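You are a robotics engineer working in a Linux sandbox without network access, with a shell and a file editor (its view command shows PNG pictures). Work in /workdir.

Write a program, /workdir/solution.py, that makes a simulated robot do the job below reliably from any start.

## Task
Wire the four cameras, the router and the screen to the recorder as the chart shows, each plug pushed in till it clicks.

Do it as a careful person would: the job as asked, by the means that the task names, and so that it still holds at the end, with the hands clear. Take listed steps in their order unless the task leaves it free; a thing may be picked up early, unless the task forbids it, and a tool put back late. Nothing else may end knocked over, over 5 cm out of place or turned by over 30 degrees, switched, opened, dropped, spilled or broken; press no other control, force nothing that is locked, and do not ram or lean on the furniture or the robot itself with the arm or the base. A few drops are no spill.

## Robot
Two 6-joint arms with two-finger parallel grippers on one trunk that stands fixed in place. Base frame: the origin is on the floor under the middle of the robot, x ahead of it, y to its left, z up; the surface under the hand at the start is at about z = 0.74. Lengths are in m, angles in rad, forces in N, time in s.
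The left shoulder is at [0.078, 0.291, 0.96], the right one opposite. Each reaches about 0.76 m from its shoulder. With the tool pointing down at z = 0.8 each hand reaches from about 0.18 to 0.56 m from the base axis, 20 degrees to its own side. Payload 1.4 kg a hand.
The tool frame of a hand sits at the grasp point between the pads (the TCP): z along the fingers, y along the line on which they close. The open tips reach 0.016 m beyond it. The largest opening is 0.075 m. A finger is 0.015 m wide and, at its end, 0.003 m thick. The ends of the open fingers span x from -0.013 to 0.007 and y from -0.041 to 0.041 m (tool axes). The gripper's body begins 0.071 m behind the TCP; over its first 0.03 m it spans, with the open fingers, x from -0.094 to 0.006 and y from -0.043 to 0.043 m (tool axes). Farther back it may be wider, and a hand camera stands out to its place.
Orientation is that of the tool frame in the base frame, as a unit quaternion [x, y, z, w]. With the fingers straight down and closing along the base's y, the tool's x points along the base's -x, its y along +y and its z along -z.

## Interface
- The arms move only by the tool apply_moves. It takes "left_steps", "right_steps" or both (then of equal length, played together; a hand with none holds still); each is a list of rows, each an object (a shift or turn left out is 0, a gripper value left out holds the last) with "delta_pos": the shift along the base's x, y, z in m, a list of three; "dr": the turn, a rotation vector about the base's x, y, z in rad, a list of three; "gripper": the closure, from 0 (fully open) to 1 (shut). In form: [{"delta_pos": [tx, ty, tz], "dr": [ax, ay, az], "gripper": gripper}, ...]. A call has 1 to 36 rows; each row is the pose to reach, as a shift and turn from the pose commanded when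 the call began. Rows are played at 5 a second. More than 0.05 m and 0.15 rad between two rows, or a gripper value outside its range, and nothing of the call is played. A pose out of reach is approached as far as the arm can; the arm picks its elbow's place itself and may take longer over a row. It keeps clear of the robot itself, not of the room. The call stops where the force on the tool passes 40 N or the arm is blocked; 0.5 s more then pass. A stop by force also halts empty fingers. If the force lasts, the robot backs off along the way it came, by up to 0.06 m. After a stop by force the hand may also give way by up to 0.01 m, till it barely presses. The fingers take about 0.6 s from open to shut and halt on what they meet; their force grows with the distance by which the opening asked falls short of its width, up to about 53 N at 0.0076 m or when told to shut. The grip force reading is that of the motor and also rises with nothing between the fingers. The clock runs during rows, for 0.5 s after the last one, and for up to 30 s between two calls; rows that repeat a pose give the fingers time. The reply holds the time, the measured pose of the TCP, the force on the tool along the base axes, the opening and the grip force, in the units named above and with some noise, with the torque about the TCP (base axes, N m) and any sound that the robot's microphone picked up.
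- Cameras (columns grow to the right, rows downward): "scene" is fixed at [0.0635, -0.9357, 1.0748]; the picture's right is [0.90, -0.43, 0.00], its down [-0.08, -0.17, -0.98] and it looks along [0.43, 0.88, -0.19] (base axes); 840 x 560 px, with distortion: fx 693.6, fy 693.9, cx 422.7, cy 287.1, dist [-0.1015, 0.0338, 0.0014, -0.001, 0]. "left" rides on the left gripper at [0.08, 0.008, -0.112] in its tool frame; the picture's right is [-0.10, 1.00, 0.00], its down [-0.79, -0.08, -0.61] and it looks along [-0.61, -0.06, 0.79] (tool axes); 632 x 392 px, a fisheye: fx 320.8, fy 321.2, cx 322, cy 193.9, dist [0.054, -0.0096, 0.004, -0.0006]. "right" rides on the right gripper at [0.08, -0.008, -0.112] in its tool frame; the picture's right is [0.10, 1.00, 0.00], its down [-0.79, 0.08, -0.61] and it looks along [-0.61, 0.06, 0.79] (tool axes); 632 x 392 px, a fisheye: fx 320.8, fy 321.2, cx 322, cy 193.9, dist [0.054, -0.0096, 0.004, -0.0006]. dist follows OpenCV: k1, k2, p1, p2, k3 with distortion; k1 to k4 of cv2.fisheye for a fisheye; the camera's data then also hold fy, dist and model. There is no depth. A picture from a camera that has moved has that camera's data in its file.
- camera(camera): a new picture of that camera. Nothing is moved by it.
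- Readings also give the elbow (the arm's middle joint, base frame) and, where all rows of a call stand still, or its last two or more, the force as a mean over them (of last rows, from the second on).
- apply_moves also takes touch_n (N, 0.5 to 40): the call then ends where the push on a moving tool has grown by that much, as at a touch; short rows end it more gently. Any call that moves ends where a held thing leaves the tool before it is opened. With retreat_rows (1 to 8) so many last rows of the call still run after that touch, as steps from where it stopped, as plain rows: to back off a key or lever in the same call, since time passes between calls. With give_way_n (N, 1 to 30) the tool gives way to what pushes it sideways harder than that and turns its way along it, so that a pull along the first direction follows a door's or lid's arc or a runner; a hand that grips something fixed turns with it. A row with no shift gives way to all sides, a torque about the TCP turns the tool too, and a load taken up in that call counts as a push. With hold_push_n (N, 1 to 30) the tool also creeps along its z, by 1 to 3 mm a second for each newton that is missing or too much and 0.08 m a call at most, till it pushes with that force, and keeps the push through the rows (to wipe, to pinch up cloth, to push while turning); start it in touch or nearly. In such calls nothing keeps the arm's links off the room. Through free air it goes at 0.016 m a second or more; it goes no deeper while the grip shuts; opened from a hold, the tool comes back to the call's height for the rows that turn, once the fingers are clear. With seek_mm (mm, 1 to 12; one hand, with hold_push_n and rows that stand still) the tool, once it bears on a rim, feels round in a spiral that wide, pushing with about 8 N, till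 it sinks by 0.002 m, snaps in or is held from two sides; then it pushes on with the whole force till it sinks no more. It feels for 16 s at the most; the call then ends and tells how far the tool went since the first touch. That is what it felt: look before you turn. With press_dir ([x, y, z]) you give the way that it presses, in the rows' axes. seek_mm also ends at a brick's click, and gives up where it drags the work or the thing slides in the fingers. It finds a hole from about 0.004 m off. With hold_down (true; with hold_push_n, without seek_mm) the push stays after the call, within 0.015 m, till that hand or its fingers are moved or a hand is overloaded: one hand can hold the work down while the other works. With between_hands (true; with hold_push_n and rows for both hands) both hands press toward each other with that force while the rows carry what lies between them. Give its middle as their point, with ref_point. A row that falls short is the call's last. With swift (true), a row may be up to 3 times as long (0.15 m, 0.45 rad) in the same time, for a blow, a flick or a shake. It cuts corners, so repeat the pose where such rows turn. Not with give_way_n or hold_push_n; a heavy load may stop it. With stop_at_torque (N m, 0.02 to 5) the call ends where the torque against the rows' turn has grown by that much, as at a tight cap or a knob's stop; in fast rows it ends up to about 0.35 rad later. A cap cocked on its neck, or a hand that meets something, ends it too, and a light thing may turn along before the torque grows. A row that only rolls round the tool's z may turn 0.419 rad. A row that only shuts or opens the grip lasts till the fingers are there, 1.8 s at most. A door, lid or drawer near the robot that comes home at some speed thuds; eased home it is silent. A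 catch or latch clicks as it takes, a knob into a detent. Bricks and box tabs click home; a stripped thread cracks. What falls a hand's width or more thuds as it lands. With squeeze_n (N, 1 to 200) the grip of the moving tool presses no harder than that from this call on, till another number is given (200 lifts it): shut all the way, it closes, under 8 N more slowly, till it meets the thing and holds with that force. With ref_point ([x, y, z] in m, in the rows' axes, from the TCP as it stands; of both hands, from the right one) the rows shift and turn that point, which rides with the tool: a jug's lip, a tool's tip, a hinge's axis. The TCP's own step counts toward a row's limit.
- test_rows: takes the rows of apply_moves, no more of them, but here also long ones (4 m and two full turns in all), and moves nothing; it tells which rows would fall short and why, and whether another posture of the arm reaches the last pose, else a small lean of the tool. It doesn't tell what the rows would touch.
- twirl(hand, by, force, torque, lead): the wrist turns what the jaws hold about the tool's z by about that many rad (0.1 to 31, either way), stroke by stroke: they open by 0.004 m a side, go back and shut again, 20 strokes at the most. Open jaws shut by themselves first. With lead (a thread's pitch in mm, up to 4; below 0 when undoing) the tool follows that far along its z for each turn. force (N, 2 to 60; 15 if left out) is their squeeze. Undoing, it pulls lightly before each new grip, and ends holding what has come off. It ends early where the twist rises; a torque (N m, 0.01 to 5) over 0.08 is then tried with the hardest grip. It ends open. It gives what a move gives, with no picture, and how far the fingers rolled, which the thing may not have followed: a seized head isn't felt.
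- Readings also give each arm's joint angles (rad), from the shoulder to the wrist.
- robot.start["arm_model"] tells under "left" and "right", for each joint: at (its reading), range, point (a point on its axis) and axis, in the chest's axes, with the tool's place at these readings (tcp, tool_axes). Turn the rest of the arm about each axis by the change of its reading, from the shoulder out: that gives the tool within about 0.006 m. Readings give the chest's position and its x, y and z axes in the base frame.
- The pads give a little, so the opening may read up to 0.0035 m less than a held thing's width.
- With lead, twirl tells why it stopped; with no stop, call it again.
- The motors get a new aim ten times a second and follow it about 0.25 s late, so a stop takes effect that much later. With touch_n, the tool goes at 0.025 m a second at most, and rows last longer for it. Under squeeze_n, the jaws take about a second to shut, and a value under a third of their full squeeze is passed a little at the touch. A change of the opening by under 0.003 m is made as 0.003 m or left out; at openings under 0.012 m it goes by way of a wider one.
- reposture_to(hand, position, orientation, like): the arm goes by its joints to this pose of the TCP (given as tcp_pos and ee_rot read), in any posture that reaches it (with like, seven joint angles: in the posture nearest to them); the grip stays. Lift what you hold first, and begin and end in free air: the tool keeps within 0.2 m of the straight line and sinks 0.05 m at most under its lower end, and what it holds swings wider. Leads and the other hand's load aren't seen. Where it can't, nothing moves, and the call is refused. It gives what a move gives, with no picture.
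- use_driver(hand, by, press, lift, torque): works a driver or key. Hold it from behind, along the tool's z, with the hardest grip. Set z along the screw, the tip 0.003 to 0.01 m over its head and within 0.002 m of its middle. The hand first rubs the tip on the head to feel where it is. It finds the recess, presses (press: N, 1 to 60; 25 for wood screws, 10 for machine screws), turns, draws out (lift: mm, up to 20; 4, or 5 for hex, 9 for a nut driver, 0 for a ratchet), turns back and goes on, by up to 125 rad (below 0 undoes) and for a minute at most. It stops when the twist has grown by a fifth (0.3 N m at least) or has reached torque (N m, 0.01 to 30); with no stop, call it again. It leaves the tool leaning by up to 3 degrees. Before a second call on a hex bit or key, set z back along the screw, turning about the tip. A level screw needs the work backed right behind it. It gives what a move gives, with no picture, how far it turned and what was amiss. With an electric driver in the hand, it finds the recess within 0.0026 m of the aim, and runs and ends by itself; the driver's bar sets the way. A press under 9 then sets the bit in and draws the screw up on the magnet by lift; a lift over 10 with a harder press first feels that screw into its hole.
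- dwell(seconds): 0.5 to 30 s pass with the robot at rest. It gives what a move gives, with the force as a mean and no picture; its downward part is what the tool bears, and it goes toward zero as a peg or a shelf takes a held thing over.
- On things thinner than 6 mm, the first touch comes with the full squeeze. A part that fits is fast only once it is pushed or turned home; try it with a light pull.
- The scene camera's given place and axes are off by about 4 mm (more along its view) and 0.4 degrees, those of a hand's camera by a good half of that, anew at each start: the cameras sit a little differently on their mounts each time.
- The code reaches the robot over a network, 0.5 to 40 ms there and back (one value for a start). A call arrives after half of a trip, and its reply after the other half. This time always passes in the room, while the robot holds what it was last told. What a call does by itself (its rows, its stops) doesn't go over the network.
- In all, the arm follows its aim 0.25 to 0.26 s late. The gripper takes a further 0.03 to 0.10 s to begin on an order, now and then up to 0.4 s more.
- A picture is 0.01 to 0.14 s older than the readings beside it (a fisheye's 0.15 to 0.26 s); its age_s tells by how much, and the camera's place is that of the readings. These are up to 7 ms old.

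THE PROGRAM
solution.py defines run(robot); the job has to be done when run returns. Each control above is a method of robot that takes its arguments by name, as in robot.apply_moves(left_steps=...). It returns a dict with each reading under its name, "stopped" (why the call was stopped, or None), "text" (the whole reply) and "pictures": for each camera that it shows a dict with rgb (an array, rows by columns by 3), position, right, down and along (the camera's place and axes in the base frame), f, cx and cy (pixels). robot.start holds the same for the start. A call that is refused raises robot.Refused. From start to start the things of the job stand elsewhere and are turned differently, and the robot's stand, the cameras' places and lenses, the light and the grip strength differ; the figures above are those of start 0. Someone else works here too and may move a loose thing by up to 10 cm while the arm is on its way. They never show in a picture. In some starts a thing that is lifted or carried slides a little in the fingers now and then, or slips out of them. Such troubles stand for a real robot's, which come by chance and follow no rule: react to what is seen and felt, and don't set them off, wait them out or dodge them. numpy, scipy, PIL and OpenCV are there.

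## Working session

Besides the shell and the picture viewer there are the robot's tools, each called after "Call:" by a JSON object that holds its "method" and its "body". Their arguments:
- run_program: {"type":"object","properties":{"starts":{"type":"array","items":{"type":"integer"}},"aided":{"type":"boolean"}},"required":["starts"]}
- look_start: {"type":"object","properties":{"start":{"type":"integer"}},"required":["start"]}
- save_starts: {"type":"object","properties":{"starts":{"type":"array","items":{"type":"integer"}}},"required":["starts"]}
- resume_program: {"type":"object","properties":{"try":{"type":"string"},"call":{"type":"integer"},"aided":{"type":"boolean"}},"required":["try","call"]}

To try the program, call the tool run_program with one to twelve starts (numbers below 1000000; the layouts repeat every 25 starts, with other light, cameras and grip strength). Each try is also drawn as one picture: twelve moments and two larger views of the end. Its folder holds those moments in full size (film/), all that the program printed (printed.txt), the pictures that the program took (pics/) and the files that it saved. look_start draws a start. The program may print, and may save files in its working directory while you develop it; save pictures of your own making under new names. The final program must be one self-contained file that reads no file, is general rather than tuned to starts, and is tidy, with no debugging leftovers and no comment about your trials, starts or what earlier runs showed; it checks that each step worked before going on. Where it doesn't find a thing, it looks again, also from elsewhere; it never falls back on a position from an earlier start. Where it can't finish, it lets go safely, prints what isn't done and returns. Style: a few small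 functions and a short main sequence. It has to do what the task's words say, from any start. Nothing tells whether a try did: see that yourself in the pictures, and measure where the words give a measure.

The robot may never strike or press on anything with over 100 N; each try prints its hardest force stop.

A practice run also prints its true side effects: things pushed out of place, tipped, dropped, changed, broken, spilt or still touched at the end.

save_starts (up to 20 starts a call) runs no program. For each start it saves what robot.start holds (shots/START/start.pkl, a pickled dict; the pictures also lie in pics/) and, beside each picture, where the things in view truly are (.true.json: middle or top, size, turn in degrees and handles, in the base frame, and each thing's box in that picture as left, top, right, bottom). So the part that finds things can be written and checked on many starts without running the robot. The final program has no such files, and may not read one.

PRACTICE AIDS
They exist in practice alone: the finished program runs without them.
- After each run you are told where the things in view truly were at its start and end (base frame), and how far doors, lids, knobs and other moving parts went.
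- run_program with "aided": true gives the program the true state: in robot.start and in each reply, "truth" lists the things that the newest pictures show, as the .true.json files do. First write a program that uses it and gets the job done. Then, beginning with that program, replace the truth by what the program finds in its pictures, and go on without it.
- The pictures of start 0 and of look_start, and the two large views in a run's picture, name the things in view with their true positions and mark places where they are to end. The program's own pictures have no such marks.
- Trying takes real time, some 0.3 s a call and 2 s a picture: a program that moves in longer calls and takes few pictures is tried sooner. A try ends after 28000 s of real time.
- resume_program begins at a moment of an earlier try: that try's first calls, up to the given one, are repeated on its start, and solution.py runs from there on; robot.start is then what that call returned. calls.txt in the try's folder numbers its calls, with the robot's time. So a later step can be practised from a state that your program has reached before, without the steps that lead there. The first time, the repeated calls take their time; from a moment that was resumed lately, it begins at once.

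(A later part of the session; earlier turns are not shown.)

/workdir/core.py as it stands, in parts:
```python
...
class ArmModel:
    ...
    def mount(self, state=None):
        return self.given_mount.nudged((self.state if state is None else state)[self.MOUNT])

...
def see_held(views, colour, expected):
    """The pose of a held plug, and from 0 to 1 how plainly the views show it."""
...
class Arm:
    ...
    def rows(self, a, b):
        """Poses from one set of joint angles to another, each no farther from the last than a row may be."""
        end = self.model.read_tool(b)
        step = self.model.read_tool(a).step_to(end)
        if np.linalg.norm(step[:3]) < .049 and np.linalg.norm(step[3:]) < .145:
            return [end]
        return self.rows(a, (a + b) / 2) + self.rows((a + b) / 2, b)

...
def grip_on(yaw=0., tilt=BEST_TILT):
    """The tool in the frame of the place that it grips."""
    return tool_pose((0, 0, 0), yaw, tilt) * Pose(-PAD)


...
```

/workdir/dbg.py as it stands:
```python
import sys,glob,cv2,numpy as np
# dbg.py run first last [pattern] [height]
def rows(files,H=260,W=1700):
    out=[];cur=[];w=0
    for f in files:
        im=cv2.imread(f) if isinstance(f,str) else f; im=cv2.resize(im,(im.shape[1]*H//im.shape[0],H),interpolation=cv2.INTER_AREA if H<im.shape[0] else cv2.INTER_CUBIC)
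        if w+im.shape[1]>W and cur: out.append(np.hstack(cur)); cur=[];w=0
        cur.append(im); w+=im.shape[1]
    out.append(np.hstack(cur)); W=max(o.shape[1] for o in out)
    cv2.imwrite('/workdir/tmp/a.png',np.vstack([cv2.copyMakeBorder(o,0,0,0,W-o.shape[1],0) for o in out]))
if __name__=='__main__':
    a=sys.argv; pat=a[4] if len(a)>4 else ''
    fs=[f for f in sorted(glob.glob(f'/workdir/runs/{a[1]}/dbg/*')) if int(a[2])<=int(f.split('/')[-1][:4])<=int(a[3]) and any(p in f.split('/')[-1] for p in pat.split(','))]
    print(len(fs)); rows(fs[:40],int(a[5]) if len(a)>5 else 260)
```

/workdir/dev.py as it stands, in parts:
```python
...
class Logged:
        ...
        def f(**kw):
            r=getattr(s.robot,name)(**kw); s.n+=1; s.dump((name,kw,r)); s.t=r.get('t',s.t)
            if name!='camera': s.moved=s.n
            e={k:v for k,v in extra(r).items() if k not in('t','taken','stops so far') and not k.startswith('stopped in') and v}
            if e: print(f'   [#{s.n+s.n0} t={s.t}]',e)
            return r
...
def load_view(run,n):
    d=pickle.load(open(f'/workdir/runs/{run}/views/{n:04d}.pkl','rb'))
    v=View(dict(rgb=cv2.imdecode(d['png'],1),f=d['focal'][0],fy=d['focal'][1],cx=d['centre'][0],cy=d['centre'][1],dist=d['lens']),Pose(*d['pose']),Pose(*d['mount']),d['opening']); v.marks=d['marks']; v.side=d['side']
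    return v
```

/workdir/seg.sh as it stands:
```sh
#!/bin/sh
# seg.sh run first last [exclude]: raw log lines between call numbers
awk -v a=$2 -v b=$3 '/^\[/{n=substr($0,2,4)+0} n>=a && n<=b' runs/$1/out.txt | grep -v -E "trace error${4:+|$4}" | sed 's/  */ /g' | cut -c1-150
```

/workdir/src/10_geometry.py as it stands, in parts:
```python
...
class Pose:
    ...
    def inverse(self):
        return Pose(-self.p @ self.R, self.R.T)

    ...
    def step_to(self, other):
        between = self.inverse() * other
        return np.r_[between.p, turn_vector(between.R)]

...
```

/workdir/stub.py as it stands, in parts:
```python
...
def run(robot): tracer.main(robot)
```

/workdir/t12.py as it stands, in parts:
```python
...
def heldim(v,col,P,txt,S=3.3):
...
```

```bash
cd /workdir && for s in 0 1 2 3 4 5 8 10 12 16 20 24; do grep -v -e 'trace error' -e '   off' runs/016_start$s/out.txt | awk -v s=$s '/\] shut/{sh=$0; sub(/.*shut /,"",sh); sub(/ pad.*tipz/," tz",sh); n=0} /measure/{m=$0; n++} /FAILED/{sub(/ tilt.*/,"",m); sub(/ +[0-9.]+\] measure/,"",m); print s, $NF, n, sh, m; m=""}' | sed 's/  */ /g'; done
```

```text
0 PORCH 1 0.0147 52.9 tz 44.7 [ 450 0.62 [0.6 1.2 0.6] [-0.2 5.1 0.5] pad [ 2.4 -1.2 6. ]
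1 YARD 1 0.0157 53.9 tz 40.3 [ 351 0.66 [ 0.5 -0.4 -0.1] [ 0.2 11.8 -0.9] pad [0.2 0.4 2.2]
1 YARD 1 0.0151 53.9 tz 39.1 [ 369 0.63 [ 1.4 -0.4 3. ] [-0.1 10.7 -0.7] pad [-2.5 0.3 0.4]
1 YARD 3 0.0151 54.0 tz 40.4 [ 437 0.69 [-0.2 -1.7 -0.3] [ 0.1 -1.4 0.2] pad [-52.3 5.5 13.8]
1 YARD 1 0.0151 54.4 tz 43.4 [ 457 0.66 [ 2. -0.5 4.5] [ 0.2 11.2 -0.4] pad [-6.7 0.5 0.1]
1 GATE 1 0.0146 53.8 tz 43.7 [ 557 0.66 [ 1.4 -0.1 0.6] [-0. 15.1 -0.4] pad [ 1.9 0.1 13.9]
1 GATE 1 0.0151 53.6 tz 48.0 [ 575 0.58 [ 0.4 -0.4 4.7] [-0.1 -7.7 -0.2] pad [-5.1 0.3 -8.6]
1 GATE 1 0.0151 54.4 tz 46.4 [ 595 0.57 [0.6 0.3 3.7] [-0. -7.3 0. ] pad [-0.2 -0.3 -6.8]
1 GATE 1 0.0151 54.0 tz 41.8 [ 617 0.63 [ 0.4 0.1 -0.7] [ 0.2 12.4 -0.2] pad [ 2.3 -0.1 3.5]
1 GATE 1 0.0151 53.6 tz 41.0 [ 637 0.59 [1.1 0.1 2.2] [-0.1 8.3 -0.5] pad [ 0.2 -0.1 -1.7]
2 MONITOR 3 0.0195 54.6 tz 43.4 [ 176 0.56 [0.7 2. 1.7] [ 0. 0. -0.2] pad [ 4.1 -1.9 2.2]
2 MONITOR 3 0.0189 54.9 tz 42.3 [ 226 0.71 [-0.8 0.8 0.3] [ 0.1 -13.5 -0.3] pad [ 5.1 -0.7 3.2]
2 4 3 0.0151 55.4 tz 42.7 [ 473 0.53 [0.2 0.3 1.5] [-0.1 -2.2 -0.2] pad [-8.2 -0. 3.7]
2 4 1 0.0151 54.5 tz 41.8 [ 494 0.71 [-0.1 -0. -1.1] [ 0.1 1.7 -0.7] pad [8.5 0.1 3.4]
3 YARD 1 0.0152 56.2 tz 39.7 [ 242 0.57 [ 0. -0.3 -1.8] [ 0.4 8.8 -0.6] pad [-3.8 0.3 -0. ]
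3 4 2 0.0152 55.6 tz 39.3 [ 378 0.59 [-0.1 1.8 -1.8] [ 0.2 8.5 -0.4] pad [15.9 -0.9 2.1]
3 GATE 1 0.0148 55.8 tz 37.1 [ 555 0.43 [ 0.5 -0. 2.1] [-0.1 -4.2 0.1] pad [1.5 0.1 4.9]
3 1 1 0.0148 56.0 tz 40.5 [ 635 0.53 [ 0.5 -0.5 0.6] [ 0.1 1.8 -0.5] pad [3.8 0.5 8.3]
4 4 0 0.0121 53.0 tz 41.9 [ 148 0.64 [ 0.1 -0.9 0.4] [ 0.1 -0.1 -0.5] pad [-0.4 0.8 2.5]
4 1 0 0.0121 53.0 tz 49.5 [ 439 0.70 [-0.1 0.9 -0.7] [0. 0.7 0.2] pad [-0.9 -0.9 0.1]
4 1 0 0.0121 53.1 tz 40.8 
4 1 0 0.0121 53.7 tz 43.3 
4 1 0 0.0121 53.1 tz 46.4 
5 4 1 0.0153 54.8 tz 42.7 [ 48 0.60 [-0.1 -0.3 -1.7] [ 0. 10.5 -0.4] pad [4.3 0.3 2.9]
5 ROUTER 1 0.015 55.2 tz 40.2 [ 273 0.48 [-0.4 -0.6 -1.1] [-0.3 1.8 0.3] pad [0.7 1. 8.1]
5 YARD 1 0.015 55.4 tz 38.5 [ 415 0.55 [-0.1 -0.1 0.2] [-0. -4.5 0.3] pad [0.3 0. 0.1]
8 2 0 0.0121 59.9 tz 40.2 [ 193 0.63 [ 0.1 0.7 -0.1] [-0.1 0.9 -0.1] pad [ 3.3 -0.8 1.5]
8 YARD 1 0.0148 60.6 tz 43.4 [ 300 0.58 [ 0.3 -0.5 -0.7] [ 0.3 9.3 -0.6] pad [1.1 0.5 1.4]
8 YARD 1 0.0152 59.9 tz 44.2 [ 318 0.60 [ 0.4 -0.6 -0.3] [ 0.1 8.9 -0.5] pad [0.9 0.6 0.8]
8 GATE 1 0.0148 60.2 tz 40.7 [ 516 0.60 [ 1.3 -0.2 2.3] [ 0. 3.5 -0.5] pad [6.2 0.3 6.2]
10 4 1 0.0147 55.9 tz 43.0 [ 216 0.38 [ 0.3 -0.7 0.7] [-0. -0.4 -0.1] pad [0.2 0.7 7.4]
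10 4 1 0.0152 55.9 tz 42.1 [ 240 0.54 [ 0.1 -0.4 -0.4] [ 0. 1.5 -0.7] pad [5.8 0.4 4.8]
10 YARD 1 0.0152 56.3 tz 39.6 [ 415 0.55 [-0.4 -0.5 -2.9] [-0. 8.4 -0.2] pad [-0.6 0.5 3.5]
10 YARD 1 0.015 56.1 tz 40.3 [ 435 0.64 [ 0.6 -0.2 1.7] [ 0.3 -0. -0.6] pad [2.2 0.3 4.6]
10 YARD 1 0.015 56.2 tz 41.4 [ 453 0.65 [-0.2 -0.1 -2.4] [ 0.1 9.9 -0.2] pad [2.3 0.1 3.7]
10 GATE 1 0.0145 56.3 tz 43.3 [ 514 0.43 [1.7 0.3 1.7] [-0.3 15.4 -0.2] pad [ 8.7 -0.3 14.6]
10 GATE 1 0.0152 56.0 tz 43.6 [ 536 0.70 [ 2.6 -0.2 12.2] [-0. -8.9 -0.2] pad [-8.6 0.2 -9.7]
10 PORCH 1 0.0147 56.0 tz 40.0 [ 635 0.70 [0.6 0.8 0.8] [0.1 4.4 0.2] pad [-1. -0.8 7. ]
16 YARD 1 0.0151 53.6 tz 41.6 [ 78 0.62 [1. 0.7 2.1] [ 0.1 8.9 -0. ] pad [-1.2 -0.6 0.9]
16 YARD 1 0.0151 54.1 tz 36.7 [ 96 0.62 [1.2 1. 2.2] [ 0.1 8.9 -0.4] pad [ 2.7 -1. -0.2]
16 YARD 0 0.0122 54.2 tz 47.6 
16 YARD 3 0.0182 53.9 tz 42.6 [ 156 0.47 [ 0.1 0.3 -1.1] [ 0.3 5.8 -0.4] pad [-4.6 -0.5 -1.5]
16 YARD 0 0.0122 53.9 tz 41.9 
16 YARD 0 0.0122 54.4 tz 40.1 
16 SCREEN 1 0.019 53.8 tz 40.2 [ 257 0.69 [-1.9 -0. -0.8] [ 0.1 -18.8 -0.3] pad [2.8 0. 1.5]
16 4 2 0.0151 53.2 tz 36.4 [ 402 0.74 [1.6 0.6 0.2] [-0. 11.4 0.1] pad [-11.1 -0.8 -0.3]
16 PORCH 1 0.0151 53.7 tz 40.5 [ 490 0.72 [0.2 1. 0.1] [0.2 1.2 0.3] pad [ 7.1 -1. 6.9]
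16 1 2 0.0151 54.2 tz 41.7 [ 654 0.59 [ 0.7 -1.8 2.5] [ 0.1 -0.8 0. ] pad [-29.5 0.3 8. ]
20 YARD 1 0.0148 57.1 tz 37.3 [ 229 0.57 [ 0.5 -0.1 0.9] [-0. 2. -0.4] pad [-5.3 0.1 5.7]
20 4 1 0.0146 57.2 tz 43.3 [ 299 0.74 [1. 0.8 0.9] [-0. 1.8 0. ] pad [-1.3 -0.8 10.3]
20 PORCH 1 0.0149 57.9 tz 42.5 [ 414 0.70 [0.2 1. 0.1] [-0.2 0.3 0.7] pad [-2.5 -0.9 4.7]
24 MONITOR 3 0.0191 53.0 tz 40.8 [ 132 0.50 [0.4 1.8 1.1] [-0. 1.3 0.2] pad [ 2.1 -1.9 -0.1]
24 MONITOR 1 0.0191 53.2 tz 43.8 [ 158 0.52 [1. 1.3 2.1] [-0.2 8.3 0.1] pad [ 0.8 -1.3 -0.9]
24 MONITOR 2 0.0191 53.0 tz 44.1 [ 188 0.33 [0.5 2.6 0.4] [-0.1 6.4 0.1] pad [ 3.1 -2.4 -0.6]
24 MONITOR 1 0.0191 53.6 tz 44.4 [ 206 0.51 [1.1 1.4 2.4] [-0.2 8.2 0.5] pad [ 0.7 -1.4 -0.5]
24 SCREEN 1 0.0189 53.3 tz 44.3 [ 256 0.30 [0.4 1.5 0.6] [0. 3. 0.3] pad [ 1.5 -1.5 0. ]
24 4 1 0.0149 53.1 tz 41.8 [ 322 0.66 [ 0.5 -0.5 0.2] [ 0.1 5.5 -0.6] pad [3.1 0.5 5.2]
24 YARD 1 0.0149 53.2 tz 38.1 [ 515 0.68 [-0.2 -0.2 -2.2] [ 0.1 10.7 -0. ] pad [-0.1 0.2 4.2]
```

```bash
cd /workdir && ./seg.sh 016_start10 398 472 '   off|slip|push' | head -50; python3 dbg.py 016_start10 398 475 spot,hover,held 230
```

```text
[ 398 643.4] spot yellow marks 10 ['[-99. 126.7 6.3] 22 q0.95']
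[ 398 643.4] grasp l at [-99. 127.] 22 q0.95 D -4 t0.76 l0 w0 o24 leeway 0.67 room 0.047
[ 400 646.1] spot yellow marks 8 []
[ 400 646.1] grasp l at [-99. 127.] 22 q0.95 D -4 t0.76 l0 w0 o24 leeway 0.66 room 0.047
yellow lead to YARD: the plug is not where it was seen
[ 404 652.6] spot yellow marks 10 ['[-98.8 126.9 6.4] 21 q0.73']
[ 404 652.6] grasp l at [-99. 127.] 21 q0.73 D 0 t0.76 l0 w0 o34 leeway 0.69 room 0.042
[ 406 655.2] spot yellow marks 9 ['[-99.1 127. 6.3] 22 q0.79']
[ 406 655.2] grasp l at [-99. 127.] 22 q0.79 D 0 t0.76 l0 w0 o34 leeway 0.70 room 0.042
[ 408 658.6] refined [-99.6 126.7 7. ] ypr[22. 0.1 -0.3] 0.70 marks 12
[ 411 664.5] shut 0.0152 56.3 pad [-0.5 0. 0.4] tilt 0.76 tipz 39.6
[ 415 668.5] measure 0.55 [-0.4 -0.5 -2.9] [-0. 8.4 -0.2] pad [-0.6 0.5 3.5] tilt 0.91
[ 415 668.5] FAILED YARD
[ 419 678.2] laid [-102.8 122.5 46.5] ypr[-17.3 -0.2 0. ]
[ 421 681.8] spot yellow marks 10 ['[-87.4 144.5 6.4] 15 q0.69']
[ 423 684.4] spot yellow marks 4 ['[-87.6 143.8 6.5] 14 q0.74']
[ 423 684.4] grasp l at [-88. 144.] 14 q0.74 D -4 t0.76 l0 w0 o24 leeway 0.73 room 0.038
[ 425 687.5] spot yellow marks 8 ['[-87.6 144.1 6.4] 15 q0.67']
[ 425 687.5] grasp l at [-88. 144.] 15 q0.67 D -4 t0.76 l0 w0 o34 leeway 0.73 room 0.036
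[ 427 690.7] refined [-87.8 143.8 6.7] ypr[14.5 0.3 0.5] 0.58 marks 12
[ 431 697.6] shut 0.015 56.1 pad [2.9 0. 6.2] tilt 0.76 tipz 40.3
[ 435 701.8] measure 0.64 [ 0.6 -0.2 1.7] [ 0.3 -0. -0.6] pad [2.2 0.3 4.6] tilt 0.76
[ 435 701.8] FAILED YARD
[ 439 711.9] laid [-91.3 138.3 45.4] ypr[-17.1 -0.3 0.1]
[ 441 715.0] spot yellow marks 10 ['[-80. 146. 6.4] 8 q0.82']
[ 441 715.0] grasp l at [-80. 146.] 8 q0.82 D -4 t0.76 l0 w0 o34 leeway 0.77 room 0.033
[ 443 717.6] spot yellow marks 10 ['[-80.3 146.1 6.2] 9 q0.94']
[ 443 717.6] grasp l at [-80. 146.] 9 q0.94 D 0 t0.76 l0 w0 o28 leeway 0.78 room 0.031
[ 445 721.0] refined [-80.7 146. 7. ] ypr[ 8.2 1.4 -1.3] 0.87 marks 12
[ 449 728.0] shut 0.015 56.2 pad [2.7 0. 0.8] tilt 0.76 tipz 41.4
[ 453 732.3] measure 0.65 [-0.2 -0.1 -2.4] [ 0.1 9.9 -0.2] pad [2.3 0.1 3.7] tilt 0.93
[ 453 732.3] FAILED YARD
[ 457 741.8] laid [-106. 213.6 44.4] ypr[ 0. -0.7 0.4]
[ 459 745.2] spot yellow marks 10 ['[-106.9 217.9 6.3] 15 q0.87']
[ 459 745.2] grasp l at [-107. 218.] 15 q0.87 D -4 t0.76 l0 w0 o34 leeway 0.53 room 0.050
[ 461 747.7] spot yellow marks 6 ['[-107.6 219.9 6.2] 8 q0.87']
[ 461 747.7] grasp l at [-108. 220.] 8 q0.87 D 0 t0.76 l0 w0 o34 leeway 0.48 room 0.050
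[ 463 751.2] refined [-106.8 219.9 6.5] ypr[ 8.6 11.8 -2.3] 0.64 marks 10
[ 467 758.2] shut 0.015 56.4 pad [-0.9 0. 1.5] tilt 0.76 tipz 44.6
[ 471 762.8] measure 0.61 [ 0.8 -0.5 2.1] [ 0.1 6.5 -0.6] pad [-1.7 0.5 -0.8] tilt 0.87
15
```

View /workdir/tmp/a.png

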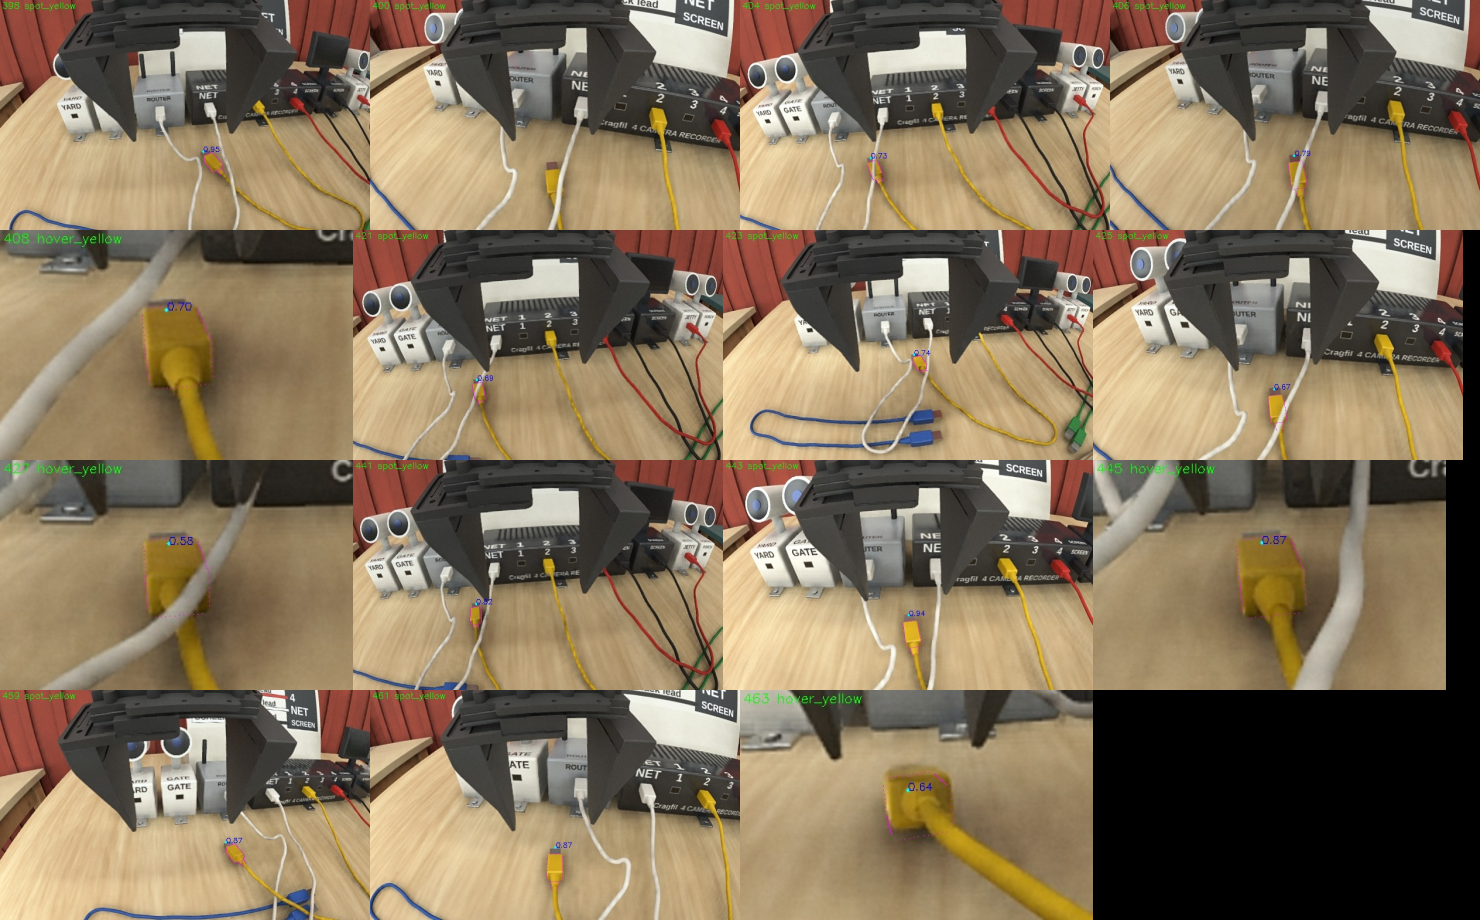

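```bash
cd /workdir && grep -h 'trace error' runs/016_start10/out.txt | sort | uniq -c; cat t12.py | head -30; cat dev.py
```

```text
     20 trace error see_held AttributeError("'View' object has no attribute 'tool'")
     84 trace error slip AttributeError("'View' object has no attribute 'tool'")
from dev import *
import dbg
def heldim(v,col,P,txt,S=3.3):
    c=v.pixels(v.tool([0,0,.012])); o=np.round(c-(36,42)).astype(int); im=v.rgb[o[1]:o[1]+96,o[0]:o[0]+72,::-1]
    if col=='black': im=(255*(im/255.)**.6).astype(np.uint8)
    im=cv2.resize(im,None,fx=S,fy=S,interpolation=cv2.INTER_CUBIC)
    for n,(pts,_) in edges_from_behind(shape_of(col)).items():
        if n=='tip' and n not in front_edges(shape_of(col),P): continue
        for p in (v.pixels(P(pts[::2]),Pose())-o+.5)*S-.5: cv2.circle(im,tuple(np.round(p).astype(int)),1,(255,0,255),-1)
    im=im[::-1,::-1].copy()
    for k,t in enumerate(txt): cv2.putText(im,t,(3,14+15*k),0,.45,(0,255,0),1)
    return im
if __name__=='__main__':
  ims=[]
  for run,n,g,t in (('012_start0',27,(-7.1,0,12),.3),('012_start4',27,(-1.9,0,17.4),.3),('012_start9',27,(-3.3,0,19.3),.3),('012_start9',179,(-9.5,0,10.9),.75)):
    v=load_view(run,n); E=v.mount.inverse()*tool_pose(np.array(g)/1000,0,t).inverse()
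    t0=time.time(); P,q=see_held([v],'white',E); print(E.step_to(P)*1000,q,time.time()-t0)
    ims.append(heldim(v,'white',P,['%.2f'%q],4))
  dbg.rows(ims,384)
import sys,pickle,time,os
import numpy as np,cv2
import core
from core import *
np.set_printoptions(precision=1,suppress=True,linewidth=200)
def show(P): return f"{P.p*1000} ypr{np.degrees(Rotation.from_matrix(P.R).as_euler('ZYX'))}"
def overlay(view,items,scale=1,box=None):
    im=view.rgb[:,:,::-1]; o=np.zeros(2)
    if box is not None:
        c=view.pixels(box[0]); w,h=box[1]; o=np.clip(np.round(c-(w/2,h/2)),0,(632-w,392-h)).astype(int); im=im[o[1]:o[1]+h,o[0]:o[0]+w]
    im=cv2.resize(im,None,fx=scale,fy=scale,interpolation=cv2.INTER_CUBIC); txt=[]
    for col,P,t in items:
        pts,_,_=outline(shape_of(col),P.inverse()(view.pose.p))
        for p in (view.pixels(P(pts))-o+.5)*scale-.5: cv2.circle(im,tuple(np.round(p).astype(int)),0 if scale<3 else 1,(255,0,255),-1)
        p=(view.pixels(P([.014+shape_of(col).nose,0,0]))-o+.5)*scale-.5; cv2.circle(im,tuple(np.round(p).astype(int)),2,(255,255,0),-1); txt.append((p,t))
    im=im[::-1,::-1].copy()
    for p,t in txt: cv2.putText(im,t,(int(im.shape[1]-p[0]),int(im.shape[0]-p[1])),0,.4,(255,0,0))
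    return im
def tile(ims,cols,f='/workdir/tmp/a.png'):
    ims=list(ims)
    while len(ims)%cols: ims.append(ims[0]*0)
    cv2.imwrite(f,np.vstack([np.hstack(ims[i:i+cols]) for i in range(0,len(ims),cols)]))
def extra(r): return {k:v for k,v in r.items() if not k.startswith(('left','right','chest','text','pictures','truth'))}
class Logged:
    """Development wrapper: records every call and reply."""
    def __init__(s,robot):
        s.robot=robot; s.start=robot.start; s.Refused=robot.Refused; s.n=0; s.t=0; s.moved=0; s.n0=0
        s.f=open('calls.pkl','wb'); s.dump(('start',{},robot.start))
    def dump(s,c):
        r=dict(c[2]); r['pictures']={k:{**p,'rgb':None} for k,p in r.get('pictures',{}).items()}
        pickle.dump((c[0],c[1],r),s.f); s.f.flush()
    def __getattr__(s,name):
        def f(**kw):
            r=getattr(s.robot,name)(**kw); s.n+=1; s.dump((name,kw,r)); s.t=r.get('t',s.t)
            if name!='camera': s.moved=s.n
            e={k:v for k,v in extra(r).items() if k not in('t','taken','stops so far') and not k.startswith('stopped in') and v}
            if e: print(f'   [#{s.n+s.n0} t={s.t}]',e)
            return r
        return f
def calls(d):
    out=[]
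    with open(d+'/calls.pkl','rb') as f:
        while True:
            try: out.append(pickle.load(f))
            except EOFError: return out
def load_view(run,n):
    d=pickle.load(open(f'/workdir/runs/{run}/views/{n:04d}.pkl','rb'))
    v=View(dict(rgb=cv2.imdecode(d['png'],1),f=d['focal'][0],fy=d['focal'][1],cx=d['centre'][0],cy=d['centre'][1],dist=d['lens']),Pose(*d['pose']),Pose(*d['mount']),d['opening']); v.marks=d['marks']; v.side=d['side']
    return v
```

```bash
cd /workdir && sed -i 's/c=v.pixels(v.tool(\[0,0,.012\]))/c=v.pixels([0,0,.012],v.mount)/' t12.py && cat > hv.py <<'EOF'
# hv.py run:n:colour[:tilt] ...  held plug crops (last two views up to call n), raw and with the fit
from t12 import *
import glob
ims=[]
for a in sys.argv[1:]:
    run,n,col,*t=a.split(':'); t=float(t[0]) if t else .76
    ns=[k for k in sorted(int(f[-8:-4]) for f in glob.glob(f'runs/{run}/views/*')) if k<=int(n)][-2:]
    vs=[load_view(run,k) for k in ns]; E=vs[0].mount.inverse()*grip_on(0,t).inverse()
    P,q=see_held(vs,col,E); d=E.step_to(P)
    ims.append(heldim(vs[-1],col,P,[f'{run[9:]}:{n}','%.2f %.1f'%(q,np.degrees(d[4]))],3))
dbg.rows(ims,288)
EOF
python3 hv.py 016_start10:415:yellow 016_start10:435:yellow 016_start10:453:yellow 016_start10:471:yellow 016_start8:300:yellow 016_start8:318:yellow 016_start16:78:yellow 016_start16:96:yellow 016_start1:617:blue 016_start1:637:blue 016_start1:575:blue 016_start1:595:blue 016_start24:158:black 016_start24:188:black 016_start24:256:black 016_start2:226:black 016_start16:257:black 016_start24:515:yellow 016_start5:48:red 016_start3:242:yellow 016_start10:536:blue
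```

```text
(no output)
```

View /workdir/tmp/a.png

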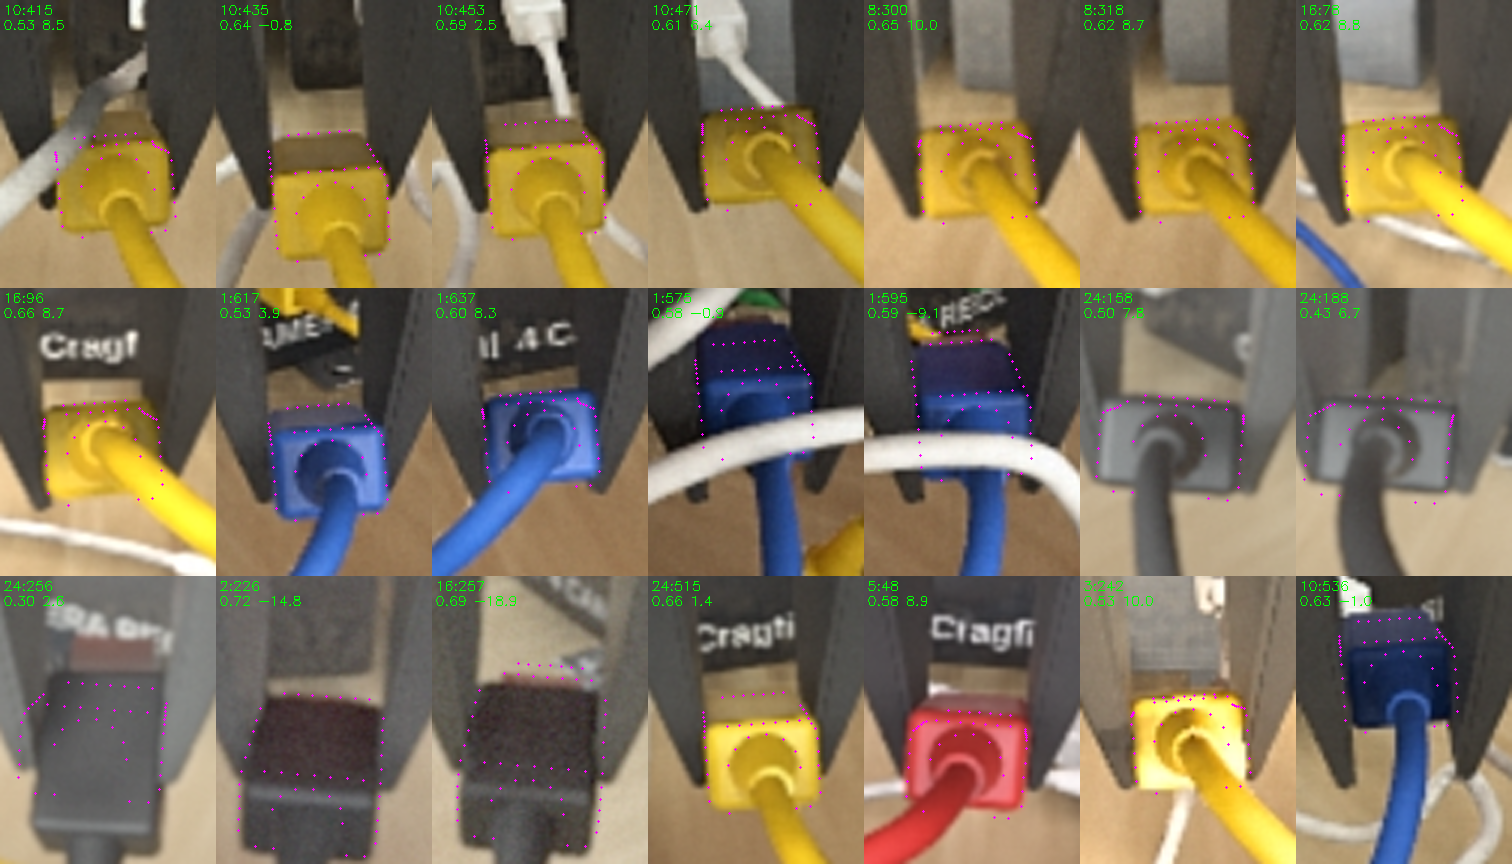

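```bash
cd /workdir && cat > t21.py <<'EOF'
import re,glob,numpy as np,sys
from plot import *
rows=[]
for f in sorted(glob.glob(f'runs/{sys.argv[1]}_start*/out.txt')):
    ref=None; sh=None
    for l in open(f):
        nums=lambda s:[float(x) for x in re.findall(r'-?\d+\.?\d*',s)]
        if '=====' in l: col=l.split("'")[1]
        if 'refined' in l: ref=nums(l); sh=None
        if '] shut' in l: sh=nums(l)
        if 'measure' in l and ref and sh:
            m=nums(l); rows.append((f.split('start')[1][:-8],int(m[0]),col,ref[4],ref[6],ref[7],ref[8],m[2],m[7],sh[6],m[11])); ref=None
print(len(rows))
for r in rows:
    if abs(r[4])>4 or abs(r[8])>4.5 or r[10]>4.5: print(*r)
EOF
python3 t21.py 016; cat plot.py | head -20
```

```text
import numpy as np,cv2
def scatter(sets,title='',size=480,lim=None,grid=.05):
    P=np.vstack([s[0] for s in sets]); lo,hi=(P.min(0),P.max(0)) if lim is None else map(np.array,lim); sc=(size-40)/(hi-lo).max()
    im=np.full((size,size,3),255,np.uint8); f=lambda p:(int(20+(p[0]-lo[0])*sc),int(size-20-(p[1]-lo[1])*sc))
    for k in (0,1):
        for g in np.arange(np.ceil(lo[k]/grid),(lo[k]+(hi-lo).max())/grid)*grid:
            a,b=((g,-9),(g,9)) if k==0 else ((-9,g),(9,g)); cv2.line(im,f(a),f(b),(225,225,225))
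            cv2.putText(im,'%.2f'%g,(f(a)[0]-10,size-4) if k==0 else (0,f(a)[1]),0,.3,0)
    for p,c in sets:
        if not isinstance(c,tuple): c=cv2.applyColorMap(((c-c.min())/np.ptp(c)*255).astype(np.uint8)[:,None],cv2.COLORMAP_JET)[:,0].tolist(); r=2
        else: c=[c]*len(p); r=1
        for x,y in zip(p,c): cv2.circle(im,f(x),r,y,-1)
    cv2.putText(im,title,(40,14),0,.5,0); return imTraceback (most recent call last):
  File "/workdir/t21.py", line 12, in <module>
    m=nums(l); rows.append((f.split('start')[1][:-8],int(m[0]),col,ref[4],ref[6],ref[7],ref[8],m[2],m[7],sh[6],m[11])); ref=None
                                                                                                    ~^^^
IndexError: list index out of range
```

```bash
cd /workdir && sed -i "s/if 'measure' in l/if '] measure' in l/" t21.py && echo "start call col refZ refPitch refRoll found | plain heldPitch padz0 padz" && python3 t21.py 016
```

```text
start call col refZ refPitch refRoll found | plain heldPitch padz0 padz
177
0 107 white 5.5 3.3 3.4 0.74 0.53 -10.8 2.2 3.5
0 450 green 7.1 3.7 1.3 0.57 0.62 5.1 6.3 6.0
1 240 red 8.3 7.1 2.8 0.84 0.64 6.1 -1.6 -1.3
1 351 yellow 7.5 -5.7 -0.1 0.65 0.66 11.8 2.1 2.2
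1 369 yellow 6.0 8.8 -0.4 0.51 0.63 10.7 3.8 0.4
1 426 yellow 9.5 9.2 1.3 0.57 0.51 6.8 -0.3 0.2
1 457 yellow 6.6 0.1 -4.0 0.44 0.66 11.2 5.9 0.1
1 557 blue 4.9 4.5 -0.7 0.67 0.66 15.1 13.5 13.9
1 575 blue 14.2 -4.0 4.7 0.45 0.58 -7.7 -4.5 -8.6
1 595 blue 13.7 -3.2 -0.2 0.62 0.57 -7.3 -3.1 -6.8
1 617 blue 7.8 4.4 -2.0 0.9 0.63 12.4 2.3 3.5
1 637 blue 9.0 6.7 1.3 0.56 0.59 8.3 0.5 -1.7
10 216 red 6.1 0.3 2.1 0.48 0.38 -0.4 8.0 7.4
10 240 red 7.2 2.3 1.7 0.58 0.54 1.5 4.2 4.8
10 415 yellow 7.0 0.1 -0.3 0.7 0.55 8.4 0.4 3.5
10 435 yellow 6.7 0.3 0.5 0.58 0.64 -0.0 6.2 4.6
10 453 yellow 7.0 1.4 -1.3 0.87 0.65 9.9 0.8 3.7
10 471 yellow 6.5 11.8 -2.3 0.64 0.61 6.5 1.5 -0.8
10 514 blue 5.4 -5.5 -0.1 0.57 0.43 15.4 13.4 14.6
10 536 blue 6.9 0.4 0.3 0.82 0.7 -8.9 1.3 -9.7
10 554 blue 8.4 8.3 -1.7 0.83 0.69 7.8 -0.2 -0.2
10 591 blue 4.3 4.6 4.5 0.48 0.77 -0.7 4.4 2.0
10 635 green 7.4 1.4 0.5 0.55 0.7 4.4 7.8 7.0
12 441 blue 7.4 -4.1 -0.0 0.75 0.68 -3.2 0.2 -0.7
16 33 yellow 8.3 5.2 -2.4 0.5 0.65 6.2 -0.8 -4.8
16 78 yellow 7.6 6.7 -0.8 0.57 0.62 8.9 3.5 0.9
16 96 yellow 10.7 2.7 -12.5 0.53 0.62 8.9 1.9 -0.2
16 132 yellow 10.8 -0.7 12.8 0.66 0.48 7.4 -1.8 -1.4
16 257 black 5.8 0.2 -0.3 0.78 0.69 -18.8 1.5 1.5
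16 387 red 7.1 3.8 4.3 0.75 0.68 7.8 -0.4 -3.8
16 490 green 6.8 -1.0 0.0 0.72 0.72 1.2 6.8 6.9
16 644 blue 8.8 6.8 2.1 0.29 0.57 4.3 1.4 -0.4
2 143 black 4.9 -5.5 0.0 0.78 0.67 1.2 5.2 2.8
2 202 black 4.7 -6.5 -0.0 0.89 0.67 -11.7 5.4 4.3
2 258 black 5.1 -5.1 0.6 0.79 0.56 6.1 4.0 1.1
2 291 black 5.0 4.7 0.1 0.79 0.59 -1.0 3.4 2.5
2 435 red 5.4 -4.4 0.1 0.73 0.61 -5.1 2.6 0.4
2 494 red 8.1 7.2 -1.1 0.54 0.71 1.7 2.1 3.4
2 737 green 4.5 4.8 0.4 0.83 0.63 -0.7 3.9 1.9
20 34 black 6.3 1.1 -2.5 0.85 0.76 -6.5 0.5 1.5
20 229 yellow 8.6 5.6 2.0 0.86 0.57 2.0 7.0 5.7
20 299 red 8.0 6.0 2.1 0.86 0.74 1.8 11.2 10.3
20 414 green 6.6 0.3 1.5 0.52 0.7 0.3 4.8 4.7
20 433 green 7.5 5.9 2.7 0.92 0.72 5.1 -0.9 -1.1
24 158 black 7.0 4.9 0.2 0.68 0.52 8.3 1.0 -0.9
24 175 black 7.3 5.7 0.1 0.76 0.52 7.8 0.2 -0.8
24 206 black 6.3 0.8 0.2 0.69 0.51 8.2 1.8 -0.5
24 223 black 6.6 2.1 0.4 0.7 0.53 7.4 0.9 -1.1
24 322 red 7.6 6.1 -0.1 0.83 0.66 5.5 5.0 5.2
24 340 red 9.0 15.3 -3.9 0.65 0.65 7.5 -1.0 -3.4
24 400 red 9.5 12.9 3.3 0.61 0.55 6.6 -1.9 -1.1
24 515 yellow 6.3 -0.8 0.2 0.84 0.68 10.7 2.0 4.2
3 189 yellow 4.8 -7.1 -1.8 0.59 0.64 -0.4 1.5 -0.5
3 242 yellow 9.1 9.3 -0.5 0.79 0.57 8.8 -1.3 -0.0
3 260 yellow 9.1 8.7 -1.1 0.85 0.43 4.9 -0.5 3.0
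3 433 red 7.4 5.8 4.1 0.5 0.55 1.5 -0.8 0.4
3 474 green 5.5 -4.2 0.4 0.81 0.59 0.1 1.2 0.5
3 555 blue 6.2 -0.5 -0.2 0.54 0.43 -4.2 7.1 4.9
3 635 blue 7.2 -0.1 -0.8 0.34 0.53 1.8 8.8 8.3
4 346 yellow 7.8 5.6 -2.8 0.67 0.53 3.4 0.8 0.6
5 48 red 9.0 0.8 3.6 0.76 0.6 10.5 0.3 2.9
5 66 red 9.0 -1.4 3.3 0.73 0.69 5.0 0.8 1.6
5 273 white 8.7 -1.5 3.2 0.43 0.48 1.8 6.7 8.1
5 327 white 9.7 -6.5 6.7 0.77 0.47 -8.1 -1.2 -1.6
8 300 yellow 10.6 6.3 -0.6 0.6 0.58 9.3 0.4 1.4
8 318 yellow 9.8 1.5 0.6 0.53 0.6 8.9 0.3 0.8
8 336 yellow 8.0 6.1 -1.9 0.75 0.51 5.2 2.3 2.3
8 410 red 18.0 -4.5 -10.4 0.47 0.75 -1.9 -1.3 -2.6
8 461 red 10.1 1.8 12.4 0.76 0.71 6.0 -1.9 -0.9
8 516 blue 7.1 1.5 0.9 0.69 0.6 3.5 8.1 6.2
8 536 blue 6.4 4.3 -1.1 0.79 0.64 3.1 2.0 1.2
```

```bash
cd /workdir && ./seg.sh 016_start20 537 575 '   off|slip|push' | head -30; ./seg.sh 016_start24 552 600 '   off|slip|push' | head -30;  grep -h empty runs/016_start*/out.txt | cut -c1-200
```

```text
[ 537 819.9] PLUGGED GATE
[ 537 819.9] ===== 11 ('blue', '1') {} resume at 536
[ 539 823.6] spot blue marks 8 []
[ 541 826.1] spot blue marks 3 []
[ 541 826.1] travel failed left [-290. -60. 140.] ypr[180. 17.2 180. ]
[ 543 828.9] spot blue marks 9 []
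[ 545 831.4] spot blue marks 4 []
[ 545 831.4] travel failed left [-230. -60. 140.] ypr[180. 17.2 180. ]
[ 547 833.7] spot blue marks 5 []
[ 550 839.9] spot blue marks 3 []
[ 553 845.9] spot blue marks 6 ['[-289.1 76.5 6.4] -90 q0.96']
[ 553 845.9] grasp l at [-289. 77.] -90 q0.96 D 0 t0.76 l-0.35 w-0.3 o37 leeway 0.06 room 0.123
[ 555 853.4] spot blue marks 0 ['[-290.4 75.6 6.4] -91 q0.92']
blue lead to 1: no hand can get at the plug
[ 557 865.3] spot blue marks 3 []
[ 557 865.3] travel failed left [-290. -60. 140.] ypr[180. 17.2 180. ]
[ 559 868.2] spot blue marks 8 []
[ 561 871.7] spot blue marks 6 []
[ 563 874.0] spot blue marks 4 []
[ 563 874.0] travel failed left [-230. -60. 140.] ypr[180. 17.2 180. ]
[ 566 880.2] spot blue marks 3 []
[ 569 885.9] spot blue marks 6 ['[-289. 76.4 6.4] -91 q0.95']
[ 569 885.9] grasp l at [-289. 76.] -91 q0.95 IND -98 t0.20 l-0.35 w0 o22 leeway 0.07 room 0.145
[ 571 902.2] spot blue marks 4 ['[-289.6 76.4 6.4] -91 q0.93']
blue lead to 1: no hand can get at the plug
[ 571 902.2] travel failed left [-290. -60. 140.] ypr[180. 17.2 180. ]
[ 573 914.5] spot blue marks 8 []
[ 575 918.0] spot blue marks 7 []
[ 552 912.2] PLUGGED YARD
[ 552 912.2] ===== 8 ('green', 'PORCH') {} resume at 551
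[ 552 912.2] travel failed right [-230. -180. 140.] ypr[180. 17.2 180. ]
[ 555 919.8] spot green marks 11 ['[-194.8 -122.6 6.4] 78 q0.71']
[ 555 919.8] travel failed right [-290. -180. 153.3] ypr[180. 17.2 180. ]
[ 557 921.6] spot green marks 12 []
[ 559 924.6] spot green marks 7 ['[-194.5 -122.4 6.3] 78 q0.63']
[ 561 927.0] spot green marks 10 []
[ 561 927.0] grasp r at [-195. -123.] 78 q0.71 D 0 t0.76 l0 w0.15 o36 leeway 0.20 room 0.109
[ 563 931.5] spot green marks 9 ['[-195.4 -123. 6.4] 79 q0.69']
[ 563 931.5] grasp r at [-195. -123.] 79 q0.69 D -4 t0.76 l0 w0.15 o26 leeway 0.19 room 0.111
[ 565 934.7] refined [-195.4 -122.4 5.8] ypr[79.4 2.6 2.5] 0.40 marks 6
[ 569 941.8] shut 0.0151 53.2 pad [2.2 0. 4.9] tilt 0.76 tipz 40.5
[ 573 946.0] measure 0.43 [0.4 0.6 0.7] [-0.1 3.4 0. ] pad [ 1.5 -0.6 4.3] tilt 0.82
[ 577 954.4] felt 0.0
[ 586 968.0] enter True (0, 0.001) [5.2 0.2 0.5] [-6.3, 2.1, 4.0]
 [#594 t=973.8] {'heard': 'snap'}
[ 595 975.4] press True [14.9 0.9 -0.3]
green lead to PORCH: the plug came out again
[ 600 982.5] spot green marks 10 []
[ 600 982.5] travel failed right [-290. -180. 153.4] ypr[180. 17.2 180. ]
[ 540  845.1] empty set() {'GATE': 1}
[ 715 1162.1] empty {'GATE', 'YARD'} {'YARD': 2, 'GATE': 4, 'JETTY': 1}
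[ 771 1345.8] empty {'GATE', 'YARD'} {'YARD': 2, 'GATE': 4, 'JETTY': 1}
[ 785 1367.1] empty {'GATE', 'YARD'} {'YARD': 2, 'GATE': 4, 'JETTY': 1}
[ 962 1519.2] empty {'3'} {'3': 5, 'JETTY': 1}
[ 976 1540.4] empty {'3'} {'GATE': 1, '3': 5, 'JETTY': 1}
[ 990 1562.0] empty {'3'} {'3': 5, 'JETTY': 1}
[ 664 1075.9] empty {'1'} {'GATE': 1, '1': 4}
[ 772 1277.1] empty {'1'} {'GATE': 1, '1': 4}
[ 786 1298.7] empty {'1'} {'GATE': 1, '1': 4}
[ 730 1217.5] empty {'YARD', '1'} {'YARD': 2, 'GATE': 1, '1': 3, 'JETTY': 1}
[ 744 1239.8] empty {'YARD', '1'} {'YARD': 2, 'GATE': 1, '1': 4, 'JETTY': 1}
[ 758 1262.0] empty {'YARD', '1'} {'YARD': 2, 'GATE': 1, '1': 4, 'JETTY': 1}
[ 793 1308.7] empty {'JETTY', 'PORCH', 'GATE', '1'} {'GATE': 4, '1': 4, 'JETTY': 4, 'PORCH': 2}
[ 807 1329.7] empty {'JETTY', 'PORCH', 'GATE', '1'} {'GATE': 4, '1': 4, 'JETTY': 4, 'PORCH': 2}
[ 821 1350.8] empty {'JETTY', 'PORCH', 'GATE', '1'} {'GATE': 4, '1': 5, 'JETTY': 4, 'PORCH': 2}
[ 660 1149.9] empty {'1'} {'GATE': 1, '1': 4, 'JETTY': 1}
[ 784 1510.4] empty {'1'} {'GATE': 1, '1': 4, 'JETTY': 1}
[ 798 1532.8] empty {'1'} {'GATE': 1, '1': 4, 'JETTY': 1}
[ 810 1322.3] empty {'GATE', '3', '1'} {'GATE': 4, '1': 4, '3': 5, 'JETTY': 1}
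[ 824 1344.1] empty {'GATE', '3', '1'} {'GATE': 4, '1': 4, '3': 5, 'JETTY': 1}
[ 838 1365.9] empty {'GATE', '3', '1'} {'GATE': 4, '1': 4, '3': 5, 'JETTY': 1}
[ 689 1092.3] empty {'JETTY', 'GATE'} {'GATE': 3, 'JETTY': 2}
[ 969 1558.6] empty {'GATE'} {'GATE': 2}
[ 983 1581.5] empty {'GATE'} {'GATE': 2}
[ 733 1219.5] empty {'GATE', '1'} {'GATE': 4, '1': 4, 'JETTY': 1}
[ 747 1241.3] empty {'GATE', '1'} {'GATE': 4, '1': 4, 'JETTY': 1}
[ 761 1263.0] empty {'GATE', '1'} {'GATE': 4, '1': 4, 'JETTY': 1}
[ 625  980.0] empty set() {'GATE': 1, 'JETTY': 1, 'PORCH': 1}
[ 684 1098.5] empty set() {'GATE': 1, 'JETTY': 1}
```

```bash
cd /workdir && ls runs/016_start10/ runs/016_start10/film | head -50
```

```text
runs/016_start10/:
calls.pkl
calls.txt
dbg
film
film.png
out.txt
pics
printed.txt
solution.py
state_129.pkl
state_166.pkl
state_199.pkl
state_20.pkl
state_282.pkl
state_343.pkl
state_379.pkl
state_493.pkl
state_55.pkl
state_576.pkl
state_611.pkl
state_684.pkl
views

runs/016_start10/film:
00_0s.png
01_62s.png
02_99s.png
03_169s.png
04_270s.png
05_374s.png
06_573s.png
07_748s.png
08_923s.png
09_1135s.png
10_1329s.png
11_1565s.png
```

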